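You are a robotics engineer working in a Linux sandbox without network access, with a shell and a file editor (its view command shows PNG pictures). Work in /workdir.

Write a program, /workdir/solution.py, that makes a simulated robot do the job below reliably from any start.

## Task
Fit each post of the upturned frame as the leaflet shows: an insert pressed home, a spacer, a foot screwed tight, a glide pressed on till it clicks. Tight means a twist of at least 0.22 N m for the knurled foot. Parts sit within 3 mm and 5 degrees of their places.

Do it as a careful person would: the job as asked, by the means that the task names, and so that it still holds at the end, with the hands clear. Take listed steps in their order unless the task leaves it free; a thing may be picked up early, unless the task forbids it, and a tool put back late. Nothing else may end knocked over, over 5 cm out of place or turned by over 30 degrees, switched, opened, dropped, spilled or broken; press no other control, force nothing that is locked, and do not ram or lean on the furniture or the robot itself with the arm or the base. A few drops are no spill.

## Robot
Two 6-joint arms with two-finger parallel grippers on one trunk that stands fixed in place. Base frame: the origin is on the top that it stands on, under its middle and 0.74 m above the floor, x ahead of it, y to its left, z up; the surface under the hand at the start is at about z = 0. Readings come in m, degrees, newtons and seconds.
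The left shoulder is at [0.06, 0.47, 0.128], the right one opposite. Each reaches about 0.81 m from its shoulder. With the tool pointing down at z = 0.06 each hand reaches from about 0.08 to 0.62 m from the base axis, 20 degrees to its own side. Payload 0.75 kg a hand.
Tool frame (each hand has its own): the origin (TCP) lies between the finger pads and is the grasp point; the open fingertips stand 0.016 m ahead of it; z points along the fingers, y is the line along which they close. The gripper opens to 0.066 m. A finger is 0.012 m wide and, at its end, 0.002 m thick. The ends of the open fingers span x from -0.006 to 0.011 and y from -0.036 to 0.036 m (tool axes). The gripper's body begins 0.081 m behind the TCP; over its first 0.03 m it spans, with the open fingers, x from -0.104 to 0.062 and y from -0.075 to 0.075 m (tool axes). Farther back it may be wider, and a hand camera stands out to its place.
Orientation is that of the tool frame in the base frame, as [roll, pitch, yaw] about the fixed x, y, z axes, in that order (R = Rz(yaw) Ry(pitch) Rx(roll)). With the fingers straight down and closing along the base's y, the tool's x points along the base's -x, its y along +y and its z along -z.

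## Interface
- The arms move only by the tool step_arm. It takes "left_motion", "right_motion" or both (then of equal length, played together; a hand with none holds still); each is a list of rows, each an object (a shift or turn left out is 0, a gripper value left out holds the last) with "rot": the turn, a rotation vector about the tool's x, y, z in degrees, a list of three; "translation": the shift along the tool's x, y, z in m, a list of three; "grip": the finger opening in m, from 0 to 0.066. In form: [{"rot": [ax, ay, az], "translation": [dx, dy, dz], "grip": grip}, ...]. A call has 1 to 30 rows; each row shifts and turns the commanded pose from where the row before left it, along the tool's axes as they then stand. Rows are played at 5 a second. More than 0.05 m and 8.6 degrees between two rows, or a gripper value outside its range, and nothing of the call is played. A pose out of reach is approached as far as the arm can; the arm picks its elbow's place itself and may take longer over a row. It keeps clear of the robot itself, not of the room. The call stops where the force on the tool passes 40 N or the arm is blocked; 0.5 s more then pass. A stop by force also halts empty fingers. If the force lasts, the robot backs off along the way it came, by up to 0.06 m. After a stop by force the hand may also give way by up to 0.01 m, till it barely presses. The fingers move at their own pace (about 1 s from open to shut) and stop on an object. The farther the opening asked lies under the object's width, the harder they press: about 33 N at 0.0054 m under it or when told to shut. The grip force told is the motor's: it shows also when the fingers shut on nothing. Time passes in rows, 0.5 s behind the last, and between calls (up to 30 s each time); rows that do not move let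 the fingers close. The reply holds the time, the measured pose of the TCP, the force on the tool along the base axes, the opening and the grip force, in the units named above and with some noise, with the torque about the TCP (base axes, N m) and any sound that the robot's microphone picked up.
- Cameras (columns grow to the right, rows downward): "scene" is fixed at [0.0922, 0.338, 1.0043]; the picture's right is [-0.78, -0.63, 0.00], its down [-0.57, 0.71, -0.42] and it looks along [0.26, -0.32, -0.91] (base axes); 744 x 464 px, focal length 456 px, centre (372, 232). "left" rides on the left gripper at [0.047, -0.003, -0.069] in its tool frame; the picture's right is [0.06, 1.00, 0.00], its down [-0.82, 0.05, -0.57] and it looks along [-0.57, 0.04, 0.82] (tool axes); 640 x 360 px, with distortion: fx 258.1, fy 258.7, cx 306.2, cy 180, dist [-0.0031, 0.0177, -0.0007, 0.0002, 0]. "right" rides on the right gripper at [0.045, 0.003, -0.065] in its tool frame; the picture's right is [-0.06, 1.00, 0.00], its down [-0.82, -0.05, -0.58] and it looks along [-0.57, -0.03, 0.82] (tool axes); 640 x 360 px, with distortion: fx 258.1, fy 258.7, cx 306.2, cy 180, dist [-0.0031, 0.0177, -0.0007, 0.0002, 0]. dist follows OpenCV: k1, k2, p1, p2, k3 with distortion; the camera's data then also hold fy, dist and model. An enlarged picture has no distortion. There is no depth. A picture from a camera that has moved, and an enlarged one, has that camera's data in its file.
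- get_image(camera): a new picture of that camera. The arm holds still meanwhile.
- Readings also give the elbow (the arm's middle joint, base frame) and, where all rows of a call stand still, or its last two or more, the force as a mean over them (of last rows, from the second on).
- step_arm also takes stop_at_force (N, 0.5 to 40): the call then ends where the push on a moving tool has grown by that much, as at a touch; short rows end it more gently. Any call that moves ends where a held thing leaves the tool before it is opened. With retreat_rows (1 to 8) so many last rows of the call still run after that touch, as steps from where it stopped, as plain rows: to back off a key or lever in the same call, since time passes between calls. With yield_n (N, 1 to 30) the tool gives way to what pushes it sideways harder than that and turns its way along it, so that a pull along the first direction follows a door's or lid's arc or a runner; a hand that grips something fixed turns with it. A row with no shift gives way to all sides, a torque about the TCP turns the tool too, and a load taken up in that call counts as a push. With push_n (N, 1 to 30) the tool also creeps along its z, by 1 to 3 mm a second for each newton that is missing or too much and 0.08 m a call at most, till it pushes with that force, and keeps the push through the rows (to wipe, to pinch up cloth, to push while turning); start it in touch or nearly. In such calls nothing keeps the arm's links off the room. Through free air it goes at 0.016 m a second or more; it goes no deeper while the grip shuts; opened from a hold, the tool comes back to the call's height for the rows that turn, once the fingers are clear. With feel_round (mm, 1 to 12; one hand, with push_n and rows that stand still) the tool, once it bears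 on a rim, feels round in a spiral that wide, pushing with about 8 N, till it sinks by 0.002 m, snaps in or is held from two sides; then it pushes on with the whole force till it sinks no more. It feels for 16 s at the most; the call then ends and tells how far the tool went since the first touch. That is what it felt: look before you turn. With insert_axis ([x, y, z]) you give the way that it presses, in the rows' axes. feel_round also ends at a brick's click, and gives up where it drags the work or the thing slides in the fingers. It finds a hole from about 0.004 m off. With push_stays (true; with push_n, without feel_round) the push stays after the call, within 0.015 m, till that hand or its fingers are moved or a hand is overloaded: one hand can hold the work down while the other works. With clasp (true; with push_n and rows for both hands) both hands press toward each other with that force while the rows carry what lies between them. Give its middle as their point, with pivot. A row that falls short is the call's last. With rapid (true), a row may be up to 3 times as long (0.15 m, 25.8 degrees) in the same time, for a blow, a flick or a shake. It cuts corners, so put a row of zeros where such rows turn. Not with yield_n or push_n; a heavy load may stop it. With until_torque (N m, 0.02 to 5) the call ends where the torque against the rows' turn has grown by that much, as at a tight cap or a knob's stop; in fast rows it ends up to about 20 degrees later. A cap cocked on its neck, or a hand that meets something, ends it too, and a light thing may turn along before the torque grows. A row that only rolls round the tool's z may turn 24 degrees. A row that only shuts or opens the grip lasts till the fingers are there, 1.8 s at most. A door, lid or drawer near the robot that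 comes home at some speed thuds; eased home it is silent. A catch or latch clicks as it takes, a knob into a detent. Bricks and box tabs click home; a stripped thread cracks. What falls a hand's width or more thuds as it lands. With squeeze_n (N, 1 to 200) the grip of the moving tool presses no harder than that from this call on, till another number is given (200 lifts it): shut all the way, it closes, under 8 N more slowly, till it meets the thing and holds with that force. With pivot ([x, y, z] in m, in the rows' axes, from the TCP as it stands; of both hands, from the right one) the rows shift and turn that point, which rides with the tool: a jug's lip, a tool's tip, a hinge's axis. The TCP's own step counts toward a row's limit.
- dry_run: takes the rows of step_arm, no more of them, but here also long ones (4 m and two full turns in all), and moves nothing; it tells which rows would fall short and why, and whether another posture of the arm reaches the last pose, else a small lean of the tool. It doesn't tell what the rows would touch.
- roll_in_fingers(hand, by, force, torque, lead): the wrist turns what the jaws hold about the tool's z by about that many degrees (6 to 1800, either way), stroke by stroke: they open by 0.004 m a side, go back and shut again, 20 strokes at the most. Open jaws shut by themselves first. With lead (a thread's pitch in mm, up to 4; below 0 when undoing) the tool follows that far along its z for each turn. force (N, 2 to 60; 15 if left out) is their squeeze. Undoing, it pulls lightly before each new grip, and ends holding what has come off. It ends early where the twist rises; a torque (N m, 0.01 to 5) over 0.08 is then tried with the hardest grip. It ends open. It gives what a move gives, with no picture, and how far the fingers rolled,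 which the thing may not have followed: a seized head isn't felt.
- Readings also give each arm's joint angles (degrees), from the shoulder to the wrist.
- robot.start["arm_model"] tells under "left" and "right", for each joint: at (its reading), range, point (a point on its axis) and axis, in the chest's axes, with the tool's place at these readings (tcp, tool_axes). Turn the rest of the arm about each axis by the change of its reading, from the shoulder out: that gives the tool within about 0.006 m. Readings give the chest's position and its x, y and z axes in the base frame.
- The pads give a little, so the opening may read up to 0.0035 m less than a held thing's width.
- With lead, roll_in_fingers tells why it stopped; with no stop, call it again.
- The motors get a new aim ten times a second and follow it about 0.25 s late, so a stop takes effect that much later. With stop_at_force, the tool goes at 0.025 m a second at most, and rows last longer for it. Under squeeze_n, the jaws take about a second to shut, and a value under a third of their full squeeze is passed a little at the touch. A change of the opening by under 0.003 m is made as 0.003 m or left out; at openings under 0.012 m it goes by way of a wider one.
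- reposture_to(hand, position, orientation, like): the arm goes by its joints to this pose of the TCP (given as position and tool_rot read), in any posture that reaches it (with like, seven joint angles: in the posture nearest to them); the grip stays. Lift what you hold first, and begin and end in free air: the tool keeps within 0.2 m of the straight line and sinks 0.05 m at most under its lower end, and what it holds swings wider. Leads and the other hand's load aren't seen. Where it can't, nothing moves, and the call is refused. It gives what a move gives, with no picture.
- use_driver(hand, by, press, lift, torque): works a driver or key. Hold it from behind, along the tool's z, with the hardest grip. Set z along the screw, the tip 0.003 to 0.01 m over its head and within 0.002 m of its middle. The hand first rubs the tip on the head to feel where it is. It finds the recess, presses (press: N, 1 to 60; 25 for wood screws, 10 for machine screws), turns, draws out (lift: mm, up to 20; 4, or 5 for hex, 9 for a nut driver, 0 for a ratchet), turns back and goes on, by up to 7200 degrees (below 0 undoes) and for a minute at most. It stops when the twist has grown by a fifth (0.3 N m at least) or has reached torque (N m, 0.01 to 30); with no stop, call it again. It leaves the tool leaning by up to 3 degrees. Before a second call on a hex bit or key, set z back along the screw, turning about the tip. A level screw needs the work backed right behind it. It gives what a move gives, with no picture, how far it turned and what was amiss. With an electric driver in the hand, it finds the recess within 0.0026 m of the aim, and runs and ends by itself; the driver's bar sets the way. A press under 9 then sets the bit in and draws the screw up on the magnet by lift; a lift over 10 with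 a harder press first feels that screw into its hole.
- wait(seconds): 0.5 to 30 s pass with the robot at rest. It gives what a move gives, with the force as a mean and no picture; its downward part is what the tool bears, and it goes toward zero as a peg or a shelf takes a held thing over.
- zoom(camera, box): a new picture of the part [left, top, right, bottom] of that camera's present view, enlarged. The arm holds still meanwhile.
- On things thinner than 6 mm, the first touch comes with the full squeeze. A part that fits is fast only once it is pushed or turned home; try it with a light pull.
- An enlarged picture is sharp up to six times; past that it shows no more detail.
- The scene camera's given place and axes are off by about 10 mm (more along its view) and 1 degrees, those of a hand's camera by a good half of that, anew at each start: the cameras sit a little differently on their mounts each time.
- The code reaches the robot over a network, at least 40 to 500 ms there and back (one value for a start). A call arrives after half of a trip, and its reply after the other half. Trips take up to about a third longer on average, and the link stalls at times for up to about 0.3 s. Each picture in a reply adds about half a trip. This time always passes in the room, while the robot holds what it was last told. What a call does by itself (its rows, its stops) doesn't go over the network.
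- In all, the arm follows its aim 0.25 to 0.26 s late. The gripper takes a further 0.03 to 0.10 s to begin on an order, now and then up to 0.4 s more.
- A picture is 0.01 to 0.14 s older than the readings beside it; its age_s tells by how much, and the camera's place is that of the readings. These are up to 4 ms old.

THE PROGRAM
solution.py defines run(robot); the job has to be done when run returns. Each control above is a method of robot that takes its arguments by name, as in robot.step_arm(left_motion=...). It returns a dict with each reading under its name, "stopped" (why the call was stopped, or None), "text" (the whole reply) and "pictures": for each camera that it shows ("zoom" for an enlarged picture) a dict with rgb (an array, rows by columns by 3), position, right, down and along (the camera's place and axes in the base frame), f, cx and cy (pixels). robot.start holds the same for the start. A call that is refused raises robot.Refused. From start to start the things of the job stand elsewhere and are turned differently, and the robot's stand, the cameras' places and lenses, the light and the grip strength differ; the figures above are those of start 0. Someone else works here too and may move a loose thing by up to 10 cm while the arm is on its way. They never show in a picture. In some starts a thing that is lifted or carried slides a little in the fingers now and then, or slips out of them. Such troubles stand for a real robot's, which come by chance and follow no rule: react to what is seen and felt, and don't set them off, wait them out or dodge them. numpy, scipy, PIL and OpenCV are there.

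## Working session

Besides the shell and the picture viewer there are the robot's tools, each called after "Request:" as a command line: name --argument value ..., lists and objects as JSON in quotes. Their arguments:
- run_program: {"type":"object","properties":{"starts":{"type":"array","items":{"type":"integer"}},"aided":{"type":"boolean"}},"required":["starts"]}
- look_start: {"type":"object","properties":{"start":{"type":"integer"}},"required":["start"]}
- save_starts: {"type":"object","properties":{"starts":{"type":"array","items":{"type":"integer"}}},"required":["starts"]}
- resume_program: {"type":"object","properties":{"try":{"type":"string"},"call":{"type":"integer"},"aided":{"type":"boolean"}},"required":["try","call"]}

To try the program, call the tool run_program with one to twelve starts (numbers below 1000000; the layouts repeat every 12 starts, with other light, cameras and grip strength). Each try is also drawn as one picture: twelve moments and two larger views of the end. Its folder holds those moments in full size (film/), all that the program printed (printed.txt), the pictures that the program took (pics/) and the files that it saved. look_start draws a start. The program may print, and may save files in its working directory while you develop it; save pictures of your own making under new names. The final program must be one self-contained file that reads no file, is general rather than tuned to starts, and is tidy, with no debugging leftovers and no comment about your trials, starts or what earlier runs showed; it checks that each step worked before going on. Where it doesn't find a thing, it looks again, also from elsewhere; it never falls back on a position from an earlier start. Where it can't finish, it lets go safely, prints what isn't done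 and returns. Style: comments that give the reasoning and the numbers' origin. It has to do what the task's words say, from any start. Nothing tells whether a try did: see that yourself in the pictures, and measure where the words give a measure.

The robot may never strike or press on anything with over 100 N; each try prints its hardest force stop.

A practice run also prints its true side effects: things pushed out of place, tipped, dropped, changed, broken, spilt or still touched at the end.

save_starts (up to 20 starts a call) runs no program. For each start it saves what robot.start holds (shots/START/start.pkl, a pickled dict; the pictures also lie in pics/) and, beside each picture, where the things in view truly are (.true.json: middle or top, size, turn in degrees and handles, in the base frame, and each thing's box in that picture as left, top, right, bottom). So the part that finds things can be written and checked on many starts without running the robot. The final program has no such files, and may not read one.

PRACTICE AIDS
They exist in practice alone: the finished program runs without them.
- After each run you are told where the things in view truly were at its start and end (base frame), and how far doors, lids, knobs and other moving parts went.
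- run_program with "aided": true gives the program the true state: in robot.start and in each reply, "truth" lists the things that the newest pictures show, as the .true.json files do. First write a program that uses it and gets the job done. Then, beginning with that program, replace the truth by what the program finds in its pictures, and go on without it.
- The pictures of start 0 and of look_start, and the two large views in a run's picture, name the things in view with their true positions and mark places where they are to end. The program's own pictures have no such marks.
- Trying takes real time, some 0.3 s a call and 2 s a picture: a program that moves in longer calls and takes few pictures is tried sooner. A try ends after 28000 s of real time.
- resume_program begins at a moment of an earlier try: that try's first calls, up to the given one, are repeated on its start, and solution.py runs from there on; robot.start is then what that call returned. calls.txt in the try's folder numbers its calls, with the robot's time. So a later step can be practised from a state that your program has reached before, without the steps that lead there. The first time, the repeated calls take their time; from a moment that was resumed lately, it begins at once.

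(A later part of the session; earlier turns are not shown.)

```bash
cd /workdir/dev; cat src/60_survey.py
```

```text
# ---------------------------------------------------------------------------
# Maps of the table
# ---------------------------------------------------------------------------

CELL = 5 * MM
GRID = np.stack(np.meshgrid(np.arange(-0.05, 0.8, CELL), np.arange(-0.8, 0.8, CELL), indexing="ij"), -1)


def level(height, cells=GRID):
    return np.concatenate([cells, np.full(cells.shape[:-1] + (1,), height)], axis=-1)


@functools.lru_cache(maxsize=6)
def shades(view):
    """Per pixel: brightness, redness and yellowness, each as a share of the table's.

    The table's colour is taken from the picture itself, as light and colour cast differ.
    """
    brightness = view.channels[..., 0] + 5
    colour = view.channels[..., 1:] / brightness[..., None]
    wooden = ((view.hidden == 0) & (colour[..., 0] > 0.08) & (colour[..., 0] < 0.45)
              & (colour[..., 1] > 0.2) & (brightness > 50))
    maps = np.dstack([brightness, colour])
    return maps / (np.median(maps[wooden], axis=0) if wooden.any() else (150, 0.2, 0.4))


def ramp(values, zero, one):
    return np.clip((values - zero) / (one - zero), 0, 1).astype(np.float32)


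def darkness(view):
    return ramp(shades(view)[..., 0], 0.65, 0.45)


def woodenness(view):
    brightness, red, yellow = np.moveaxis(shades(view), 2, 0)
    return ramp(np.hypot(red - 1, yellow - 1), 0.7, 0.4) * ramp(brightness, 0.4, 0.55)


def whiteness(view):
    brightness, red, yellow = np.moveaxis(shades(view), 2, 0)
    return ramp(yellow, 0.7, 0.5) * ramp(red, 1.0, 0.7) * ramp(brightness, 0.9, 1.1)


TIDY = 0.02    # specks in the wood make up less than this share of a spot


def clutter(view, spot, blockers):
    """The share of the table within 35 mm of a spot that shows edges or is not of its wood."""
    offsets = np.array([(x, y, 0) for x in range(-35, 36, 2) for y in range(-35, 36, 2) if np.hypot(x, y) < 35])
    points = spot + offsets * MM
    # Points just beside a blocker would count its edges, so those are left out as well.
    seen = np.all([view.shows(points + aside * 8 * MM, blockers) for aside in np.vstack([np.eye(3)[:2], -np.eye(3)[:2]])], axis=0)
    pixels = view.project(points[seen])
    odd = (sample(woodenness(view), pixels) < 0.5) | (np.linalg.norm(sample(view.edge_field(), pixels), axis=1) > 0.15)
    return odd.mean() if seen.mean() > 0.3 else 1.0


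def likely_places(views, clues, yaws, count):
    """The poses on the table at which points of a thing look most as they should.

    Each clue is a function that rates a view's pixels from 0 to 1, points of the thing, and the
    weight of their mean rating.
    """
    layers = []
    for rating, points, weight in clues:
        rated = [(view, rating(view)) for view in views]
        for height in np.unique(points[:, 2]):
            cells = level(height)
            seen = [view.shows(cells) for view in views]
            total = sum(shown * (sample(image, view.project(cells)) - 0.5)
                        for shown, (view, image) in zip(seen, rated))
            layer = weight / len(points) * total / np.maximum(sum(seen), 1)
            layers.append((layer, points[points[:, 2] == height]))
    scores = np.zeros((len(yaws),) + GRID.shape[:2])
    for score, yaw in zip(scores, yaws):
        for layer, points in layers:
            for step in np.round(place(turn_z(yaw), points)[:, :2] / CELL).astype(int):
                score += np.roll(layer, -step, axis=(0, 1))
    scores[:, GRID[..., 1] < AREA_Y[0] + 0.15] = -np.inf
    places = []
    for _ in range(count):
        turn, row, column = np.unravel_index(scores.argmax(), scores.shape)
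        places.append(shift(*GRID[row, column]) @ turn_z(yaws[turn]))
        scores[:, np.linalg.norm(GRID - GRID[row, column], axis=-1) < 30 * MM] = -np.inf
    return places


def ring_points(half_x, half_y, height):
    """Points round a level rectangle; sizes in mm."""
    return Prism(half_x, half_y, 1, 0, 0).ring(height * MM, 25 * MM)[0]


# ---------------------------------------------------------------------------
# Finding the frame, and the arms' errors by it
# ---------------------------------------------------------------------------

# What joint offsets, the arm's base and the camera's mount may be off by, from the robot's data.
ERROR_SPREAD = np.r_[np.array([1.5, 1.5, 1.5, 2.5, 2.5, 2.5]) * DEG, np.full(3, 6 * MM),
                     np.full(3, 7 * MM), np.full(3, 0.6 * DEG)]


def sight_frame(view, guess):
    """The frame as one view shows it, if the camera is up to 7 degrees off; None if it isn't there."""
    edges = Edges(view, Thing(FRAME, guess), spacing=5)
    angles = np.arange(-7, 7.1, 0.5) * DEG
    turns = np.array(list(itertools.product(angles, angles, np.array([-3, 0, 3]) * DEG)))
    moves = np.tile(np.eye(4), (len(turns), 1, 1))
    moves[:, :3, :3] = Rotation.from_rotvec(turns).as_matrix()
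    moves = view.pose @ moves @ inverse(view.pose)
    scores, fits = edges.agreement(moves), []
    for _ in range(4):
        best = scores.argmax()
        scores[np.abs(turns - turns[best])[:, :2].max(axis=1) < 1.2 * DEG] = -np.inf
        fit = Fit([view], Thing(FRAME, moves[best] @ guess), np.r_[np.full(3, 30 * MM), np.full(3, 8 * DEG)],
                  windows=(8, 6, 4, 4, 2.5, 1.5, 1.5))
        fits.append(fit)
        if fit.quality > 0.85:
            break
    fit = max(fits, key=lambda fit: fit.quality)
    return fit if fit.quality > 0.7 and fit.seen > 0.4 else None


def find_frame(views):
    """The frame in the newest view: a black rectangle of rails and posts round an open middle."""
    posts = np.array([place(at, [0, 0, height]) for at in POST_PLACES for height in (0.05, 0.11)])
    clues = [(darkness, ring_points(125, 75, 80), 1), (darkness, ring_points(125, 75, 15), 1),
             (darkness, posts, 1), (darkness, ring_points(60, 15, 50), -0.5),
             (darkness, ring_points(190, 140, 50), -1.5)]
    for guess in likely_places(views, clues, np.arange(0, 180, 5) * DEG, 3):
        fit = sight_frame(views[-1], guess)
        if fit:
            return guess, fit
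    return None, None


def calibrate(arm, sightings, frame, frame_spread):
    """Set the arm's errors so that all its sightings show one frame, standing on the table."""
    measured = []
    for view, seen, information in sightings:
        # The model is good to about 0.3 mm and 0.1 degrees, however sharp the picture is.
        floor = np.diag(np.r_[np.full(3, 0.3 * MM), np.full(3, 0.1 * DEG)] ** 2)
        weight = np.linalg.cholesky(np.linalg.inv(np.linalg.inv(information + np.eye(6)) + floor)).T
        measured.append((view.joints, inverse(seen), weight))

    def frame_at(unknowns):
        x, y, yaw = unknowns[15:] * frame_spread * [1, 1, 5]
        return frame @ shift(x, y) @ turn_z(yaw)

    def misses(unknowns):
        errors, at = unknowns[:15] * ERROR_SPREAD, frame_at(unknowns)
        return np.concatenate([unknowns] + [
            weight @ to_vector(unseen @ inverse(arm.camera_at(joints, errors)) @ at)
            for joints, unseen, weight in measured])

    result = least_squares(misses, np.r_[arm.errors / ERROR_SPREAD, 0, 0, 0], loss="soft_l1", f_scale=2)
    arm.errors = result.x[:15] * ERROR_SPREAD
    return frame_at(result.x), np.abs(result.fun[18:]).reshape(-1, 6).max(axis=1)


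def find_leaflet(views, blockers):
    """The leaflet: a white board with bare table before and beside its foot."""
    def unless_dark(rating):
        # What is dark is the frame in front of it, and tells nothing either way.
        return lambda view: rating(view) + darkness(view) / 2

    along = range(-200, 201, 25)
    board = place(LEAFLET_LEAN, np.array([(0, y, z) for y in along for z in (15, 80)]) * MM)
    before = np.array([(-20, y, 0) for y in along]) * MM
    beside = np.array([(x, y, 0) for x in (10, 30, 50) for y in (-230, 230)]) * MM
    clues = [(unless_dark(whiteness), board, 3), (unless_dark(woodenness), before, 1),
             (unless_dark(woodenness), beside, 1)]
    for guess in likely_places(views, clues, np.arange(-30, 31, 3) * DEG, 6):
        fit = Fit(views, Thing(LEAFLET, guess), np.array([20, 30, 0.1, 0.1, 30, 60]) * MM,
                  blockers=blockers, windows=(12, 8, 5, 3, 2))
        if fit.quality > 0.5:
            return fit
    return None


# ---------------------------------------------------------------------------
# Looking round
# ---------------------------------------------------------------------------

# The stretch of table that belongs to this job; another job is laid out to the right of it.
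AREA_X, AREA_Y = (0.02, 0.72), (-0.42, 0.64)
AREA = level(20 * MM, np.array(list(itertools.product(np.arange(*AREA_X, 0.035), np.arange(*AREA_Y, 0.035)))))


class Survey:
    """Chooses where to look from, and keeps the views of the table."""

    def __init__(self, room):
        self.room, self.views = room, []
        self.random = np.random.default_rng(0)

    def viewpoints(self, arm, count):
        """Joint angles, drawn at random, for looks at the table from a safe height."""
        found = []
        while len(found) < count:
            drawn = []
            for x, y, z, azimuth, tilt in self.random.uniform(
                    (0.12, -0.4, 0.22, -np.pi, -10 * DEG), (0.55, 0.65, 0.32, np.pi, 40 * DEG), (200, 5)):
                joints = arm.joints_for(shift(x, y, z) @ tool_attitude(azimuth, tilt))
                # The hand stays out of the other one's parking place and keeps its forearm unrolled.
                if joints is not None and y * np.sign(arm.shoulder[1]) > -0.2 and abs(joints[3]) < 50 * DEG:
                    drawn.append(joints)
            found += [joints for joints, gap in zip(drawn, self.room.clearance(arm, drawn, OPEN))
                      if gap > 30 * MM]
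        return found[:count]

    def look_from(self, arm, joints):
        try:
            self.room.travel(arm, joints)
        except Trouble as trouble:
            # A view from wherever the hand has got to serves as well.
            print(f"Setback: {trouble}.")
        self.views.append(arm.look())
        return self.views[-1]

    def coverage(self, view):
        """How well a view shows each spot of the area: in full up to 0.35 m, where a spacer is 19 pixels wide."""
        ranges = np.linalg.norm(AREA - view.eye, axis=1)
        return view.shows(AREA, self.room.tall_things()) * ramp(ranges, 0.6, 0.35)

    def look_at_most_of(self, wanted, arms):
        """Take the view that shows most of what is wanted, and scale down what it has shown."""
        options = [(arm, joints) for arm in arms for joints in self.viewpoints(arm, 60)]
        view = self.look_from(*max(options, key=lambda option: wanted @ self.coverage(option[0].preview(option[1]))))
        wanted *= 1 - 0.8 * self.coverage(view)
        return view

    def frame_viewpoints(self, arm, frame):
        """Joint angles, drawn at random, from which the camera sees much of the frame."""
        corners = place(frame, np.vstack([ring_points(140, 90, 30), ring_points(125, 75, 120)]))
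        options = self.viewpoints(arm, 150)
        shown = np.array([arm.preview(joints).shows(corners).mean() * (distance(arm.camera_at(joints), frame) < 0.48)
                          for joints in options])
        return [joints for joints, share in zip(options, shown) if share >= min(0.55, 0.8 * shown.max())]

    def calibrate_on_frame(self, arm, frame, frame_spread):
        """Look at the frame from eight postures that differ as much as they can."""
        sightings, visited = [], []
        for _ in range(14):
            options = self.frame_viewpoints(arm, frame)
            visited.append(max(options, key=lambda joints: min(
                (np.linalg.norm((joints - other) * [3, 2, 2, 1.5, 2, 0.7]) for other in visited), default=0)))
            view = self.look_from(arm, visited[-1])
            fit = sight_frame(view, frame) or find_frame([view])[1]
            if fit:
                # The frame looks the same when turned half round.
                seen = fit.pose if fit.pose[:3, 0] @ frame[:3, 0] > 0 else fit.pose @ turn_z(np.pi)
                sightings.append((view, inverse(view.pose) @ seen, fit.information))
                frame, misses = calibrate(arm, sightings, frame, frame_spread)
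                if (misses < 3).sum() >= 8:
                    break
        if len(sightings) < 5:
            raise Trouble(f"the {arm.side} camera does not make out the frame")
        # With the errors known, each view is fitted again from close by, with narrower masks.
        arm.calibrated = True
        views = [arm.register(view) for view, _, _ in sightings]
        fits = [Fit([view], Thing(FRAME, frame), np.r_[np.full(3, 5 * MM), np.full(3, 2 * DEG)]) for view in views]
        frame, _ = calibrate(arm, [(view, inverse(view.pose) @ fit.pose, fit.information)
                                   for view, fit in zip(views, fits) if fit.quality > 0.6], frame, frame_spread)
        for view in self.views + [arm.first_view]:
            if view.arm is arm:
                arm.register(view)
        return frame

    def explore(self):
        """Find frame and leaflet, and what both arms are off by."""
        room = self.room
        left, right = room.arms
        # The frame has to be within both arms' reach, so the search starts between them.
        wanted = np.exp(-np.linalg.norm(AREA[:, :2] - (0.33, 0.1), axis=1) / 0.15)
        for _ in range(10):
            frame, fit = find_frame([self.look_at_most_of(wanted, [left])])
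            if fit:
                break
        else:
            raise Trouble("the frame was not found")
        frame = self.calibrate_on_frame(left, frame, 30 * MM)
        room.frame = Thing(FRAME, self.calibrate_on_frame(right, frame, 0.3 * MM))
        wanted = np.exp(-np.abs(AREA[:, 0] - 0.55) / 0.1)
        for _ in range(6):
            self.look_at_most_of(wanted, room.arms)
            leaflet = find_leaflet(self.views, [room.frame])
            if leaflet:
                break
        else:
            raise Trouble("the leaflet, which the hands have to keep clear of, was not found")
        self.mark_leaflet(leaflet)

    def mark_leaflet(self, leaflet):
        """It leans back against the wall, and more of its kind may stand beyond the area."""
        room = self.room
        room.leaflet, front = [leaflet, Thing(LEAFLET_STAND, leaflet.pose)], leaflet.pose[0, 3]
        room.unexplored = [block((front + 0.22, 1), (-1, 1), 1), block((front - 0.02, 1), (-1, AREA_Y[0] + 0.03), 0.28),
                           block((0, 1), (-1, AREA_Y[0]), 0.07), None]
        self.mark_table_edge()

    def bare_table(self):
        """A map of where the views show the table's wood; what lies or stands there hides it."""
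        cells = level(0)
        total, count = np.zeros(GRID.shape[:2]), np.zeros(GRID.shape[:2])
        for view in self.views:
            seen = view.shows(cells) & (np.linalg.norm(cells - view.eye, axis=-1) < 0.7)
            total += seen * sample(woodenness(view), view.project(cells))
            count += seen
        return total / np.maximum(count, 1)

    def mark_table_edge(self):
        """A sink stands left of the table, with its rim 0.13 m higher."""
        wooden = (self.bare_table() > 0.5)[(GRID[:, 0, 0] > 0.2) & (GRID[:, 0, 0] < 0.6)]
        edge = GRID[0, wooden.mean(axis=0) > 0.25, 1].max()
        self.room.unexplored[-1] = block((0.15, 1), (edge + 25 * MM, 1), 0.15)

    def find_frame_again(self):
        """Where the frame stands now that it may have been moved; a new place has to be seen twice."""
        room, frame = self.room, self.room.frame.pose
        arm = next(arm for arm in room.arms if not arm.load)
        room.unexplored.append(block(*(frame[:2, 3:] + [-0.28, 0.28]), 0.17))
        try:
            for _ in range(8):
                view = self.look_from(arm, self.frame_viewpoints(arm, frame)[0])
                fit = sight_frame(view, frame) or find_frame([view])[1]
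                if fit:
                    level_frame = Thing(FRAME, shift(*fit.pose[:2, 3]) @ turn_z(heading(fit.pose[:, 0])))
                    fit = Fit([view], level_frame, spread((10, 10, 1), (0.3, 0.3, 3)), windows=(12, 8, 4, 2.5, 1.5))
                if fit and fit.quality > 0.6:
                    # Of its two like ends, each post is taken to be the one nearer its old place.
                    turned = wrap(heading(fit.pose[:, 0]) - heading(frame[:, 0]), np.pi)
                    moved = distance(frame, fit.pose)
                    frame = shift(*fit.pose[:2, 3]) @ turn_z(heading(frame[:, 0]) + turned)
                    if moved < 4 * MM and abs(turned) < 2 * DEG:
                        return frame
        finally:
            room.unexplored.pop()
        raise Trouble("the frame was not found again")

    def search(self, kind):
        """Look for a part: first where one went missing, then everywhere."""
        room, fresh = self.room, []
        wanted = np.full(len(AREA), 0.02)
        if room.lost_at is not None:
            wanted += np.exp(-np.linalg.norm(AREA[:, :2] - room.lost_at[:2], axis=1) / 0.08)
        for _ in range(12):
            fresh.append(self.look_at_most_of(wanted, room.arms))
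            find_parts(room, kind, fresh[-1:], fresh, 4)
            if any(part.kind is kind for part in room.loose):
                return
        raise NotFound(f"no {kind.name} was found")

    def free_spots(self, arms):
        """Spots that the views show to be bare, those nearest to the arms first."""
        room, spots = self.room, level(0, AREA[:, :2])
        gaps = np.min([thing.gap(spots + 20 * MM * UP) for thing in room.robot + room.unexplored + room.tall_things() + room.loose], axis=0)
        inside = np.abs(place(inverse(room.frame.pose), spots)[:, :2]) < (0.15, 0.1)
        spots = spots[(gaps > 55 * MM) & ~inside.all(axis=1) & (spots[:, 0] > 0.1)]
        # An arm is at its most exact about 0.35 m from its shoulder.
        strain = np.max([np.abs(np.linalg.norm(spots[:, :2] - arm.shoulder[:2], axis=1) - 0.35) for arm in arms], axis=0)
        for spot in spots[np.argsort(strain)][:120]:
            views = nearest_views(self.views, FEET, spot, room.tall_things())
            if views and np.median([clutter(view, spot, room.tall_things()) for view in views]) < TIDY:
                yield spot
```

```bash
cd /workdir/dev; cat rec.py e21.py e20.py e0.py; cat lib.py; cat /tmp/w/seq.py
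```

```text
# ======================= DEV ONLY =======================
import pickle, time, sys, traceback, os
np.set_printoptions(precision=4,suppress=True,linewidth=170)
_out=None
def P(*a):
    global _out
    if _out is None: _out=open('out.txt','w')
    print(*a,file=_out,flush=True)
class Rec:
    def __init__(s,robot):
        s._r=robot; s.start=robot.start; s.Refused=robot.Refused; s.n=0; s.truth=robot.start.get('truth'); s.f=open('rec.pkl','wb'); s._put('start',{},robot.start); s.t0=time.time()
    def _put(s,name,kw,r):
        rec=dict(r); rec['pictures']={c:{a:b for a,b in p.items() if a!='rgb'} for c,p in r.get('pictures',{}).items()}
        pickle.dump((name,kw,rec),s.f); s.f.flush()
    def __getattr__(s,name):
        def f(**kw):
            s.n+=1
            try: r=getattr(s._r,name)(**kw)
            except s.Refused as e:
                s._put(name,kw,{'refused':str(e)}); raise
            if r.get('truth'): s.truth=r['truth']
            s._put(name,kw,r); return r
        return f
def extra(r): return r['text'].split('chest axes')[1].split('\n',1)[-1].split(']]')[-1].replace('\n',' ')[:400]
KN={k.name:k for k in KINDS}
def _load(run):
    L=[]
    with open(run+'/rec.pkl','rb') as f:
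        while True:
            try: L.append(pickle.load(f))
            except EOFError: break
    import glob
    fs=sorted([f for f in glob.glob(run+'/pics/*.png') if not f.split('/')[-1].startswith('000_')],key=lambda f:int(f.split('/')[-1].split('_')[0])); j=0
    for i,(n,k,r) in enumerate(L):
        for c,p in r.get('pictures',{}).items():
            if i==0: p['file']=f'{run}/pics/000_{c}.png'
            else: p['file']=fs[j]; j+=1
    return L
def _pic(p): return dict(p,rgb=cv2.imread(p['file'])[:,:,::-1].copy())
def CK(job):
    room=job.room; rb=job.arms[0].link.robot
    with open('ck.pkl','ab') as f:
        pickle.dump(dict(n=rb.n,origin=getattr(job,'origin',os.getcwd()),errors=[a.errors for a in job.arms],frame=room.frame.pose,leaflet=room.leaflet[0].pose,
            loose=[(p.kind.name,p.pose) for p in room.loose],posts=[[k.name for k in p.kinds] for p in job.posts],proud=[p.proud for p in job.posts],flags=[(p.loose,p.snapped,p.binds) for p in job.posts],parked=[a.parked for a in job.arms]),f)
    P('CK',rb.n)
def RESUME(robot,run,n):
    run='/workdir/runs/'+run; ck=None
    with open(run+'/ck.pkl','rb') as f:
        while True:
            try: c=pickle.load(f)
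            except EOFError: break
            if c['n']<=n: ck=c
    L=_load(ck['origin']); now=robot.start; robot.n=n
    robot.start=dict(L[0][2]); robot.start['pictures']={c:_pic(p) for c,p in robot.start['pictures'].items()}
    job=Job(robot); job.origin=ck['origin']; room=job.room; link=job.arms[0].link
    for a,e,pk in zip(job.arms,ck['errors'],ck['parked']): a.errors=e; a.calibrated=True; a.register(a.first_view); a.parked=pk
    for i,(nm,k,r) in enumerate(L[:52]):
        if 'left_position' in r: link.readings=r
        if nm=='get_image':
            a=job.arms[k['camera']=='right']; a.aim=np.zeros(6); job.survey.views.append(a.view(_pic(r['pictures'][k['camera']])))
    link.readings=now if 'left_position' in now else robot.wait(seconds=.5)
    for a in job.arms: a.aim=np.zeros(6); a.lose_aim()
    room.frame=Thing(FRAME,ck['frame']); job.survey.mark_leaflet(Thing(LEAFLET,ck['leaflet']))
    room.loose=[Part(KN[k],at) for k,at in ck['loose']]
    for p,ks in zip(job.posts,ck['posts']): p.kinds=[KN[k] for k in ks]
    for p,x in zip(job.posts,ck.get('proud',[0]*4)): p.proud=x
    for p,x in zip(job.posts,ck.get('flags',[])): p.loose,p.snapped,p.binds=x
    job.update_frame(room.frame.pose)
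    return job
def tr(robot,post): 
    return [(t['name'].split()[-1][0],[round(c*1e3) for c in t['centre']],t.get('tilt')) for t in robot.truth or [] if t['centre'][2]>.05 and np.linalg.norm(np.array(t['centre'][:2])-post.seat(INSERTS)[:2,3])<.04]
def ST0(job): pickle.dump(dict(errors=[a.errors for a in job.arms],frame=job.room.frame.pose,leaflet=job.room.leaflet[0].pose),open('state.pkl','wb'))
# chaos: staged drops
_rng=np.random.default_rng(os.getpid()+int(time.time())); _play=Arm.play; _grasp=grasp; CH=dict(left=None); CHAOS_P=0.4
def grasp(arm,part,squeeze=None):
    load=_grasp(arm,part,squeeze)
    CH['left']=int(_rng.choice([_rng.integers(1,12),_rng.integers(8,30),_rng.integers(25,70)],p=[.3,.5,.2])) if _rng.random()<CHAOS_P else None
    return load
def play(self,rows,**o):
    if self.load and CH['left'] is not None and 'until_torque' not in o:
        k=CH['left']; CH['left']-=len(rows)
        if k<len(rows) and not any('grip' in r for r in rows):
            CH['left']=None; load,self.load=self.load,None
            rows=[dict(r) for r in rows[:k+2]]; rows[k]['grip']=float(min(self.opening+.012,OPEN))
            _play(self,rows+[{}]*2); P('DROP',self.link.robot.n,load.kind.name,(self.tool[:3,3]*1e3).round()); self.lose_aim()
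            _play(self,[{'grip':0.0}]); self.load=load
            if load.is_held(): return self.link.readings
            raise Trouble(f"the {load.kind.name} was dropped on purpose")
        CH['left']=max(CH['left'],0)
    return _play(self,rows,**o)
Arm.play=play
STEPS=70
def print(*a,**k):
    if 'file' in k: return __import__('builtins').print(*a,**k)
    if not str(a[0]).startswith('Setback'): __import__('builtins').print(*a)
def run(robot):
    robot=Rec(robot)
    try:
        job=RESUME(robot,'020_start9',875); room=job.room
        gl=[p for p in room.loose if p.kind is GLIDES][:2]
        for p in gl:
          try:
            ways=ways_to_take(room,p); way=min(ways.values(),key=lambda w:w.cost)
            load=take(room,way,p); load.hold=load.hold@shift(z=.012)@turn_x(np.pi); load.upright=False
            load=hand_over(room,load)
            load.hold=load.hold@shift(z=.012)@turn_x(np.pi); load.upright=False; load.lean=np.pi
            job.set_down(load)
            P([t for t in robot.truth if 'glide' in t['name']])
          except Trouble as t:
            P('TROUBLE',robot.n,t); job.recover()
          CK(job)
        room.loose=[]
        job.fit_all(GLIDES); job.finish()
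    except Exception: P(traceback.format_exc())

import glob as _g, json
for _f in sorted(_g.glob('/workdir/dev/src/*.py')): exec(compile(open(_f).read(),_f,'exec'))
import pickle, glob
np.set_printoptions(precision=4,suppress=True,linewidth=170)
import sys; sys.path.insert(0,"/workdir/dev")
from mont import mont
def load(run):
    """list of (name, kwargs, reply) with pictures restored"""
    run=glob.glob(f'/workdir/runs/{run}')[0]; L=[]
    with open(run+'/rec.pkl','rb') as f:
        while True:
            try: L.append(pickle.load(f))
            except EOFError: break
    fs=sorted([f for f in glob.glob(run+'/pics/*.png') if not f.split('/')[-1].startswith('000_')],key=lambda f:int(f.split('/')[-1].split('_')[0])); j=0
    for i,(n,k,r) in enumerate(L):
        for c,p in r.get('pictures',{}).items():
            if i==0: p['file']=f'{run}/pics/000_{c}.png'
            else: p['file']=fs[j]; j+=1
    return L
def pic(p):
    if isinstance(p,str): p=dict(json.load(open(p[:-4]+'.json')),file=p)
    return dict(p,rgb=cv2.imread(p['file'])[:,:,::-1].copy())
def bright(rgb,sc=1,g=0.6):
    im=cv2.resize(rgb[:,:,::-1],None,fx=sc,fy=sc,interpolation=cv2.INTER_CUBIC); return (255*(im/255.)**g).astype(np.uint8)
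def dots(im,uv,sc=1,col=(0,255,0),r=1):
    for u in uv:
        if np.abs(u).max()<5000: cv2.circle(im,tuple(int(x) for x in np.round((u+.5)*sc-.5)),r,col,-1)
    return im
class FakeRobot:
    def __init__(s,L): s.start=dict(L[0][2]); s.start['pictures']={c:pic(p) for c,p in s.start['pictures'].items()}
def replay(run,sel=None):
    """room, views (calibrated, with .n = call number, .truth), list"""
    L=load(run); st=pickle.load(open(glob.glob(f'/workdir/runs/{run}')[0]+'/state.pkl','rb')); link=Link(FakeRobot(L)); arms=[Arm(link,'left'),Arm(link,'right')]
    for a,e in zip(arms,st['errors']): a.errors=e; a.calibrated=True; a.register(a.first_view)
    room=Room(arms); room.frame=Thing(FRAME,st['frame']); room.leaflet=[Thing(LEAFLET,st['leaflet']),Thing(LEAFLET_STAND,st['leaflet'])]; V=[]; tr=None
    for i,(n,k,r) in enumerate(L):
        if 'left_position' in r: link.readings=r
        if r.get('truth'): tr=r['truth']
        if n=='get_image' and k['camera']!='scene' and (sel is None or i in sel):
            a=arms[k['camera']=='right']; a.aim=np.zeros(6); v=a.view(pic(r['pictures'][k['camera']])); v.n=i; v.truth=tr; V.append(v)
    return room,V,L
def truth_parts(L,room):
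    T={}
    for n,k,r in L:
        for t in r.get('truth') or []: T[t['name'].split()[-1],tuple(t['centre'])]=t
    f=[t for k,t in T.items() if k[0]=='frame'][0]; F=shift(*f['centre'][:2])@turn_z(f['yaw']*DEG)
    if F[:3,0]@room.frame.pose[:3,0]<0: F=F@turn_z(np.pi)
    G=room.frame.pose@inverse(F)
    return [(k[0],place(G,t['centre']),t) for k,t in T.items() if k[0]!='frame']
def P(*a): print(*a)
def replay2(run,origin):
    """views of a resumed run: room, {call: view}, list"""
    room,_,L0=replay(origin,sel=[]); link=room.arms[0].link
    run=glob.glob(f'/workdir/runs/{run}')[0]; L=[]
    with open(run+'/rec.pkl','rb') as f:
        while True:
            try: L.append(pickle.load(f))
            except EOFError: break
    fs=sorted(glob.glob(run+'/pics/*.png'),key=lambda f:int(f.split('/')[-1].split('_')[0]))
    need=sum(len(r.get('pictures',{})) for n,k,r in L[1:]); fs=fs[len(fs)-need:]; j=0; V={}
    n0=int(open(run+'/calls.txt').read().strip().split('\n')[-1].split()[0])-len(L)+1
    for i,(n,k,r) in enumerate(L):
        if 'left_position' in r: link.readings=r
        if i and n=='get_image':
            p=r['pictures'][k['camera']]; p['file']=fs[j]; j+=1
            a=room.arms[k['camera']=='right']; a.aim=np.zeros(6); v=a.view(pic(p)); v.n=n0+i; v.truth=r.get('truth'); V[v.n]=v
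    return room,V,L
def overlay(v,things,box=None,sc=2):
    im=bright(v.rgb,sc,0.8)
    for t in things: dots(im,Edges(v,t,spacing=4).pixels,sc)
    return im if box is None else im[box[1]*sc:box[3]*sc,box[0]*sc:box[2]*sc]
def job_at(run,n,origin=None):
    """offline Job from the checkpoint at or before call n of a run (no robot)"""
    run=glob.glob(f'/workdir/runs/{run}')[0]; ck=None
    with open(run+'/ck.pkl','rb') as f:
        while True:
            try: c=pickle.load(f)
            except EOFError: break
            if c['n']<=n: ck=c
    o=ck['origin'].split('/')[-1]; L=load(o); job=Job(FakeRobot(L)); room=job.room; link=job.link; link.robot.n=n
    for a,e,pk in zip(job.arms,ck['errors'],ck['parked']): a.errors=e; a.calibrated=True; a.register(a.first_view); a.parked=pk
    for i,(nm,k,r) in enumerate(L[:52]):
        if 'left_position' in r: link.readings=r
        if nm=='get_image':
            a=job.arms[k['camera']=='right']; a.aim=np.zeros(6); job.survey.views.append(a.view(pic(r['pictures'][k['camera']])))
    M=[]
    with open(run+'/rec.pkl','rb') as f:
        while True:
            try: M.append(pickle.load(f))
            except EOFError: break
    n0=0 if run.endswith(o) else int(open(run+'/calls.txt').read().strip().split('\n')[-1].split()[0])-len(M)+1
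    for i,(nm,k,r) in enumerate(M):
        if n0+i<=n and 'left_position' in r: link.readings=r
    for a in job.arms: a.aim=np.zeros(6); a.lose_aim()
    room.frame=Thing(FRAME,ck['frame']); job.survey.mark_leaflet(Thing(LEAFLET,ck['leaflet']))
    KN={k.name:k for k in KINDS}
    room.loose=[Part(KN[k],at) for k,at in ck['loose']]
    for p,ks,x in zip(job.posts,ck['posts'],ck['proud']): p.kinds=[KN[k] for k in ks]; p.proud=x
    job.update_frame(room.frame.pose)
    return job
def show(L,a,b,side='left'):
    for i in range(a,b+1):
        n,k,r=L[i]; m=k.get(side+'_motion') or k.get('left_motion') or k.get('right_motion') or []
        tot=np.sum([x.get('translation',[0,0,0]) for x in m],0)*1e3 if m else ''
        print(i,n,len(m),np.round(tot,1) if m else '',{a:b for a,b in k.items() if 'motion' not in a and a not in('like','orientation')},np.round(np.array(r.get(side+'_position',[0,0,0]))*1e3,1),r.get(side+'_ft_force'),r.get(side+'_grip_width'),r.get('heard') or '',(r.get('stopped') or '')[:70],r.get('refused',''))
def view_at(job,L,n):
    for i in range(n,-1,-1):
        if 'left_position' in L[i][2]: job.link.readings=L[i][2]; break
    k=L[n][1]; a=job.arms[k['camera']=='right']; a.aim=np.zeros(6); v=a.view(pic(L[n][2]['pictures'][k['camera']])); v.n=n; v.truth=L[n][2].get('truth'); return v
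def fitted_shape(job):
    shape=FRAME
    for each in job.posts:
        for kind,h in each.heights(): shape=shape.joined(kind.shape,each.at@shift(z=h))
    return shape
def overlay2(v,t,blockers=(),sc=2):
    im=bright(v.rgb,sc,0.6); e=Edges(v,t,blockers); o,s=e.offsets(1.5); ok=(s>FAINT_EDGE)&(abs(o)<1)
    dots(im,e.pixels[ok],sc); dots(im,e.pixels[~ok],sc,(0,0,255)); return im
def rp(r,side): return pose(Rotation.from_euler('xyz',r[side+'_tool_rot'],degrees=True).as_matrix(),r[side+'_position'])
def commands(L,side):
    """integrated commanded pose per call"""
    C=None; out={}
    for i,(n,k,r) in enumerate(L):
        if n=='reposture_to' and k['hand']==side and 'refused' not in r: C=pose(Rotation.from_euler('xyz',k['orientation'],degrees=True).as_matrix(),k['position'])
        if side+'_motion' in k and C is not None and 'refused' not in r:
            for x in k[side+'_motion']: C=C@from_vector(np.r_[x.get('translation',[0,0,0]),np.array(x.get('rot',[0,0,0]))*DEG])
            if r['stopped']: C=rp(r,side)
        if C is not None and (side+'_motion' in k or k.get('hand')==side) and 'refused' not in r: out[i]=C
    return out
def cks(run):
    out=[]
    with open(glob.glob(f'/workdir/runs/{run}')[0]+'/ck.pkl','rb') as f:
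        while True:
            try: out.append(pickle.load(f))
            except EOFError: return out
def apply_ck(job,ck,frame=None):
    KN={k.name:k for k in KINDS}
    for p,ks,x in zip(job.posts,ck['posts'],ck['proud']): p.kinds=[KN[k] for k in ks]; p.proud=x
    job.room.loose=[Part(KN[k],at) for k,at in ck['loose']]
    job.update_frame(ck['frame'] if frame is None else frame)
def truth_job(s):
    """offline Job from the saved truth of a start (no arm errors)"""
    st=pickle.load(open(f'/workdir/shots/{s}/start.pkl','rb'))
    class R: start=st; n=0
    job=Job(R); room=job.room; T={}
    for f in glob.glob(f'/workdir/shots/{s}/pics/*.true.json'):
        d=json.load(open(f)); d=d if isinstance(d,list) else d.get('things',d)
        for t in d: T[t['name'].split()[-1],tuple(t['centre'])]=t
    KN={k.name:k for k in KINDS}
    for (nm,c),t in T.items():
        if nm=='frame': room.frame=Thing(FRAME,shift(*c[:2])@turn_z(t['yaw']*DEG))
        elif nm in KN: room.loose.append(Part(KN[nm],shift(z=.004*(c[2]>.022))@KN[nm].resting(np.array(c),t.get('tilt',0)*DEG,t['yaw']*DEG)))
    front={0:.60,1:.52,2:.66,3:.52}.get(s,.56)
    room.unexplored=[block((0,1),(-1,AREA_Y[0]),0.07)]
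    job.update_frame(room.frame.pose); return job
import sys,pickle,re,numpy as np
run,a,b=sys.argv[1],int(sys.argv[2]),int(sys.argv[3]); L=[]
with open(f'/workdir/runs/{run}/rec.pkl','rb') as f:
    while True:
        try: L.append(pickle.load(f))
        except Exception: break
n0=0
try: n0=max(0,int(open(f'/workdir/runs/{run}/calls.txt').read().strip().split('\n')[-1].split()[0])-len(L)+1) if len(sys.argv)>4 else 0
except Exception: pass
kind=None; last=None; line=''
for ln in open(f'/workdir/runs/{run}/out.txt'):
    ln=re.sub(r'np\.float\d+','',ln.strip()); w=ln.split()
    if not w or w[0] not in('take','TROUBLE','DROP','nudge','meet','CK','over'): continue
    n=int(w[1])
    if w[0] in('take','DROP'): kind=w[2]
    if not a<=n<=b or 'purpose' in ln: continue
    tr=next((L[i][2]['truth'] for i in range(min(n-n0,len(L)-1),0,-1) if L[i][2].get('truth')),[])
    ts=[([round(c*1e3) for c in t['centre']],t.get('tilt')) for t in tr if kind and kind in t['name'] and not any(abs(t['centre'][2]-z)<.001 for z in(.115,.132,.14,.16))]
    ln=re.sub(r'\s+',' ',ln).replace('[ ','[').replace('TROUBLE','T').replace('the ','').replace('. ',' ')
    if w[0] in('meet','over'): ln=' '.join(w[:2])
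    print(ln[:95],ts if ts!=last and w[0] in('take','TROUBLE') else ''); last=ts if w[0] in('take','TROUBLE') else last
```

```bash
cd /workdir; grep -c . runs/023_start5/out.txt; grep TROUBLE runs/023_start5/out.txt | grep -v purpose | awk '{print $2,$3,$4,$5,$6,$7,$8,$9,$10,$11}' | tr '\n' ';' | cut -c1-3500
```

```text
990
160 the insert lies differently now    ;200 the insert is not on its post  ;413 the insert is not on its post  ;542 the spacer is not on its post  ;658 the left hand was sent where it cannot go;703 the foot lies differently now    ;709 the foot is no longer where it was ;715 the foot lies differently now    ;721 the foot lies differently now    ;763 the foot is not on its post  ;874 the foot is no longer where it was ;913 the right hand met something 11 mm too early;940 the right hand met something 11 mm too early;968 the right hand met something 10 mm too early;1123 the foot lies differently now    ;1129 the foot is no longer where it was ;1138 the foot lies differently now    ;1144 the foot lies differently now    ;1150 the foot lies differently now    ;1293 the foot is no longer where it was ;1302 the foot lies differently now    ;1308 the foot lies differently now    ;1314 the foot lies differently now    ;1320 the foot is no longer where it was ;1332 the foot lies differently now    ;1338 the foot lies differently now    ;1344 the foot lies differently now    ;1360 the foot is no longer where it was ;1369 the foot is no longer where it was ;1381 the right hand met something 11 mm too early;1389 the right hand met something 11 mm too early;1397 the right hand met something 6 mm too early;1406 the right hand met something 13 mm too early;1425 the foot is no longer where it was ;1515 the foot is no longer where it was ;1544 the left hand met something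 17 mm too early;1551 the foot lies differently now    ;1557 the foot is no longer where it was ;1584 the foot is no longer where it was ;1597 the foot is no longer where it was ;1632 the foot is not on its post  ;1640 the foot is no longer where it was ;1676 the left hand met something 10 mm too early;1689 the hands cannot meet to turn the foot over;1702 the foot has not stayed where it was set;1905 the right hand met something 10 mm too early;1950 the right hand met something 6 mm too early;1984 the foot lies differently now    ;1990 the foot is no longer where it was ;2021 the glide lies differently now    ;2147 the glide is not on its post  ;2189 the glide is not on its post  ;2201 the glide lies differently now    ;2293 the hands cannot meet to turn the glide over;2310 the glide lies differently now    ;2333 no hand can get at the glide  ;2343 no hand can get at the glide  ;2457 the glide is not on its post  ;2507 the glide is not on its post  ;2515 the glide is no longer where it was ;2560 no glide was found     ;2566 the glide is not on its post  ;2611 no glide was found     ;2616 the glide is not on its post  ;2626 the glide is no longer where it was ;2635 the glide is no longer where it was ;2644 the glide is no longer where it was ;2655 the glide is no longer where it was ;2664 the glide is no longer where it was ;2679 the glide is no longer where it was ;2694 the glide is no longer where it was ;2705 the glide is no longer where it was ;2751 no glide was found     ;
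```

```bash
cd /workdir; for s in 6 1; do echo "== $s"; grep TROUBLE runs/023_start$s/out.txt | grep -v purpose | awk '{print $2,$3,$4,$5,$6,$7,$8,$9,$10,$11}' | tr '\n' ';' | cut -c1-2500; echo; done
```

```text
== 6
97 the insert is not on its post  ;273 the insert is not on its post  ;302 the insert is not on its post  ;331 the left hand met something 16 mm too early;429 the insert is no longer where it was ;474 no insert was found     ;480 the insert is not on its post  ;489 the insert is no longer where it was ;540 no insert was found     ;546 the insert is not on its post  ;594 no insert was found     ;646 the spacer has slipped out of the fingers ;654 the spacer is not on its post  ;714 the spacer lies differently now    ;825 the spacer lies differently now    ;831 the spacer lies differently now    ;837 the spacer lies differently now    ;857 the spacer is no longer where it was ;867 the spacer lies differently now    ;873 the spacer lies differently now    ;986 the right hand met something 19 mm too early;1016 the right hand met something 19 mm too early;1046 the right hand met something 19 mm too early;1309 the spacer has slipped out of the fingers ;1321 the right hand met something 21 mm too early;1527 the right hand met something 19 mm too early;1556 the right hand met something 19 mm too early;1562 the spacer has slipped out of the fingers ;1730 the foot is no longer where it was ;2049 the glide is not on its post  ;

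== 1
143 the fingers closed to 0 mm, not on the;200 the insert is no longer where it was ;431 the spacer is not on its post  ;447 the spacer has slipped out of the fingers ;454 the spacer is not on its post  ;477 the spacer is not on its post  ;525 no spacer was found     ;532 the spacer is not on its post  ;932 the foot has slipped out of the fingers ;964 the foot lies differently now    ;1295 the right hand was sent where it cannot go;1508 the foot has slipped out of the fingers ;1604 the right hand was sent where it cannot go;1726 the right hand was sent where it cannot go;1962 the glide has slipped out of the fingers ;2019 the glide lies differently now    ;2186 the glide is not on its post  ;
```

```bash
cd /workdir; python /tmp/w/seq.py 023_start5 660 1420 | cut -c1-190
```

```text
take 671 spacer left [215 438 7.] 0 12 22 1.58 [0.4 0.1 -0.6] 0.0 [([216, 436, 6], 0)]
over 687 
CK 694 
CK 698 
take 703 foot right [121 -210 31.] 10 3 22 1.52 [8.6 11 -16.1] 177.6 [([139, 172, 20], 0), ([117, -210, 23], 5), ([336, -116, 15], 54), ([217, -183, 24], 0)]
T 703 foot lies differently now 
T 709 foot is no longer where it was 
take 715 foot right [129 -199 15.] 180 1 22 1.83 [-7.6 -10.4 16.3] 6.0 
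T 715 foot lies differently now 
take 721 foot right [122 -209 31.] 10 4 22 1.5 [7.3 11.6 -16.9] 176.9 
T 721 foot lies differently now 
take 729 foot left [222 -182 31.] 30 7 22 1.45 [-0.7 0 -1.5] 0.7 
over 747 
CK 759 
T 763 foot is not on its post [([139, 172, 20], 0), ([96, -276, 20], 180), ([336, -116, 15], 54), ([273, -185, 21], 94)]
take 768 foot left [140 173 28.] 0 0 22 1.72 [0.4 -0.1 -0.8] 0.3 
over 783 
CK 790 
CK 869 
T 874 foot is no longer where it was [([96, -276, 20], 180), ([336, -116, 15], 54), ([273, -185, 21], 94)]
take 884 foot right [101 -276 12.] 180 0 22 1.8 [0.8 1.4 0.5] 178.3 
DROP 891 foot [83 -195 119.] 
take 902 foot right [115 -266 21.] 30 9 22 1.52 [-0.5 0.9 -2 ] 53.0 [([114, -271, 15], 54), ([336, -116, 15], 54), ([273, -185, 21], 94)]
T 913 right hand met something 11 mm too early [([407, 0, 172], 1), ([336, -116, 15], 54), ([273, -185, 21], 94)]
take 930 foot right [334 -210 28.] 30 6 22 1.53 [1 0.8 -0.7] 1.0 [([329, -213, 20], 0), ([336, -116, 15], 54), ([273, -185, 21], 94)]
T 940 right hand met something 11 mm too early [([407, -3, 172], 1), ([336, -116, 15], 54), ([273, -185, 21], 94)]
take 957 foot right [335 -211 28.] 30 6 22 1.59 [0.5 0.9 -0.7] 0.6 [([330, -214, 20], 0), ([336, -116, 15], 54), ([273, -185, 21], 94)]
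T 968 right hand met something 10 mm too early [([407, -3, 172], 1), ([336, -116, 15], 54), ([273, -185, 21], 94)]
take 986 foot right [336 -210 28.] 10 2 22 1.81 [0.3 0.2 -0.5] 0.4 [([331, -213, 20], 0), ([336, -116, 15], 54), ([273, -185, 21], 94)]
DROP 992 foot [338 -209 65.] 
take 1003 foot right [337 -210 28.] 10 2 22 1.81 [0.2 -0.4 0.1] 0.5 
over 1018 
CK 1026 
CK 1102 
take 1106 foot right [343 -118 20.] 50 5 22 1.36 [-0.3 -1.9 -2.4] 53.2 [([336, -116, 15], 54), ([273, -185, 21], 94)]
DROP 1112 foot [270 -106 152.] 
take 1123 foot right [279 -174 20.] 90 1 22 1.28 [-0.1 1.8 -1.5] 54.9 [([364, -159, 15], 54), ([273, -185, 21], 94)]
T 1123 foot lies differently now 
T 1129 foot is no longer where it was 
take 1138 foot right [281 -175 20.] 90 42 22 1.29 [-1.8 1.9 -2.6] 57.1 
T 1138 foot lies differently now 
take 1144 foot right [279 -173 17.] 50 53 22 1.27 [-0.8 -1.8 1.6] 91.3 
T 1144 foot lies differently now 
take 1150 foot right [278 -175 19.] 90 42 22 1.29 [0.4 2.3 -0.3] 54.2 
T 1150 foot lies differently now 
take 1156 foot right [366 -151 20.] 50 4 22 1.3 [-2.3 0.3 -1.2] 53.8 
CK 1178 
take 1190 foot left [125 -36 28.] 0 1 22 1.73 [0.8 0.6 -1.4] 0.2 [([123, -37, 20], 0), ([273, -185, 21], 94)]
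over 1203 
CK 1210 
CK 1288 
T 1293 foot is no longer where it was [([273, -185, 21], 94)]
take 1302 foot right [280 -174 20.] 90 63 22 1.29 [-0.6 1.5 -3.6] 54.6 
T 1302 foot lies differently now 
take 1308 foot right [279 -172 16.] 50 69 22 1.22 [-0.4 -2.7 3.1] 90.5 
T 1308 foot lies differently now 
take 1314 foot right [279 -175 19.] 90 63 22 1.3 [0.3 2.1 -1.2] 54.5 
T 1314 foot lies differently now 
T 1320 foot is no longer where it was 
take 1332 foot right [278 -175 21.] 90 63 22 1.3 [1.2 2.7 -3.8] 55.8 
T 1332 foot lies differently now 
take 1338 foot right [279 -173 17.] 50 71 22 1.24 [-0.8 -2.1 2.7] 90.3 
T 1338 foot lies differently now 
take 1344 foot right [278 -175 20.] 90 62 22 1.34 [0.3 2.1 -1.8] 54.9 
T 1344 foot lies differently now 
take 1350 foot right [279 -173 18.] 180 0 22 1.31 [1.8 -2.3 3.2] 89.6 
nudge 1350 0 [6 -33 -15.] [-5 30 0.] 153 
T 1360 foot is no longer where it was [([262, -136, 21], 94)]
T 1369 foot is no longer where it was 
take 1379 foot right [268 -127 19.] 90 43 22 1.39 [-0.4 0.7 -1 ] 94.4 
T 1381 right hand met something 11 mm too early 
take 1387 foot right [267 -127 19.] 90 83 22 1.43 [-0.3 -0.1 -0.1] 94.0 
T 1389 right hand met something 11 mm too early 
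take 1395 foot right [267 -127 18.] 90 123 22 1.34 [-0.1 3.1 4 ] 90.5 
T 1397 right hand met something 6 mm too early 
take 1404 foot right [267 -124 22.] 180 0 22 1.23 [-0.5 -2 -3.8] 94.5 
nudge 1404 0 [-22 -24 -13.] [20 22 0.] 166 
T 1406 right hand met something 13 mm too early 
take 1414 foot right [267 -126 19.] 180 0 22 1.41 [-5.7 2.6 2 ] 55.7 [([262, -135, 21], 94)]
nudge 1414 0 [7 -36 -15.] [-5 29 0.] 157 
```

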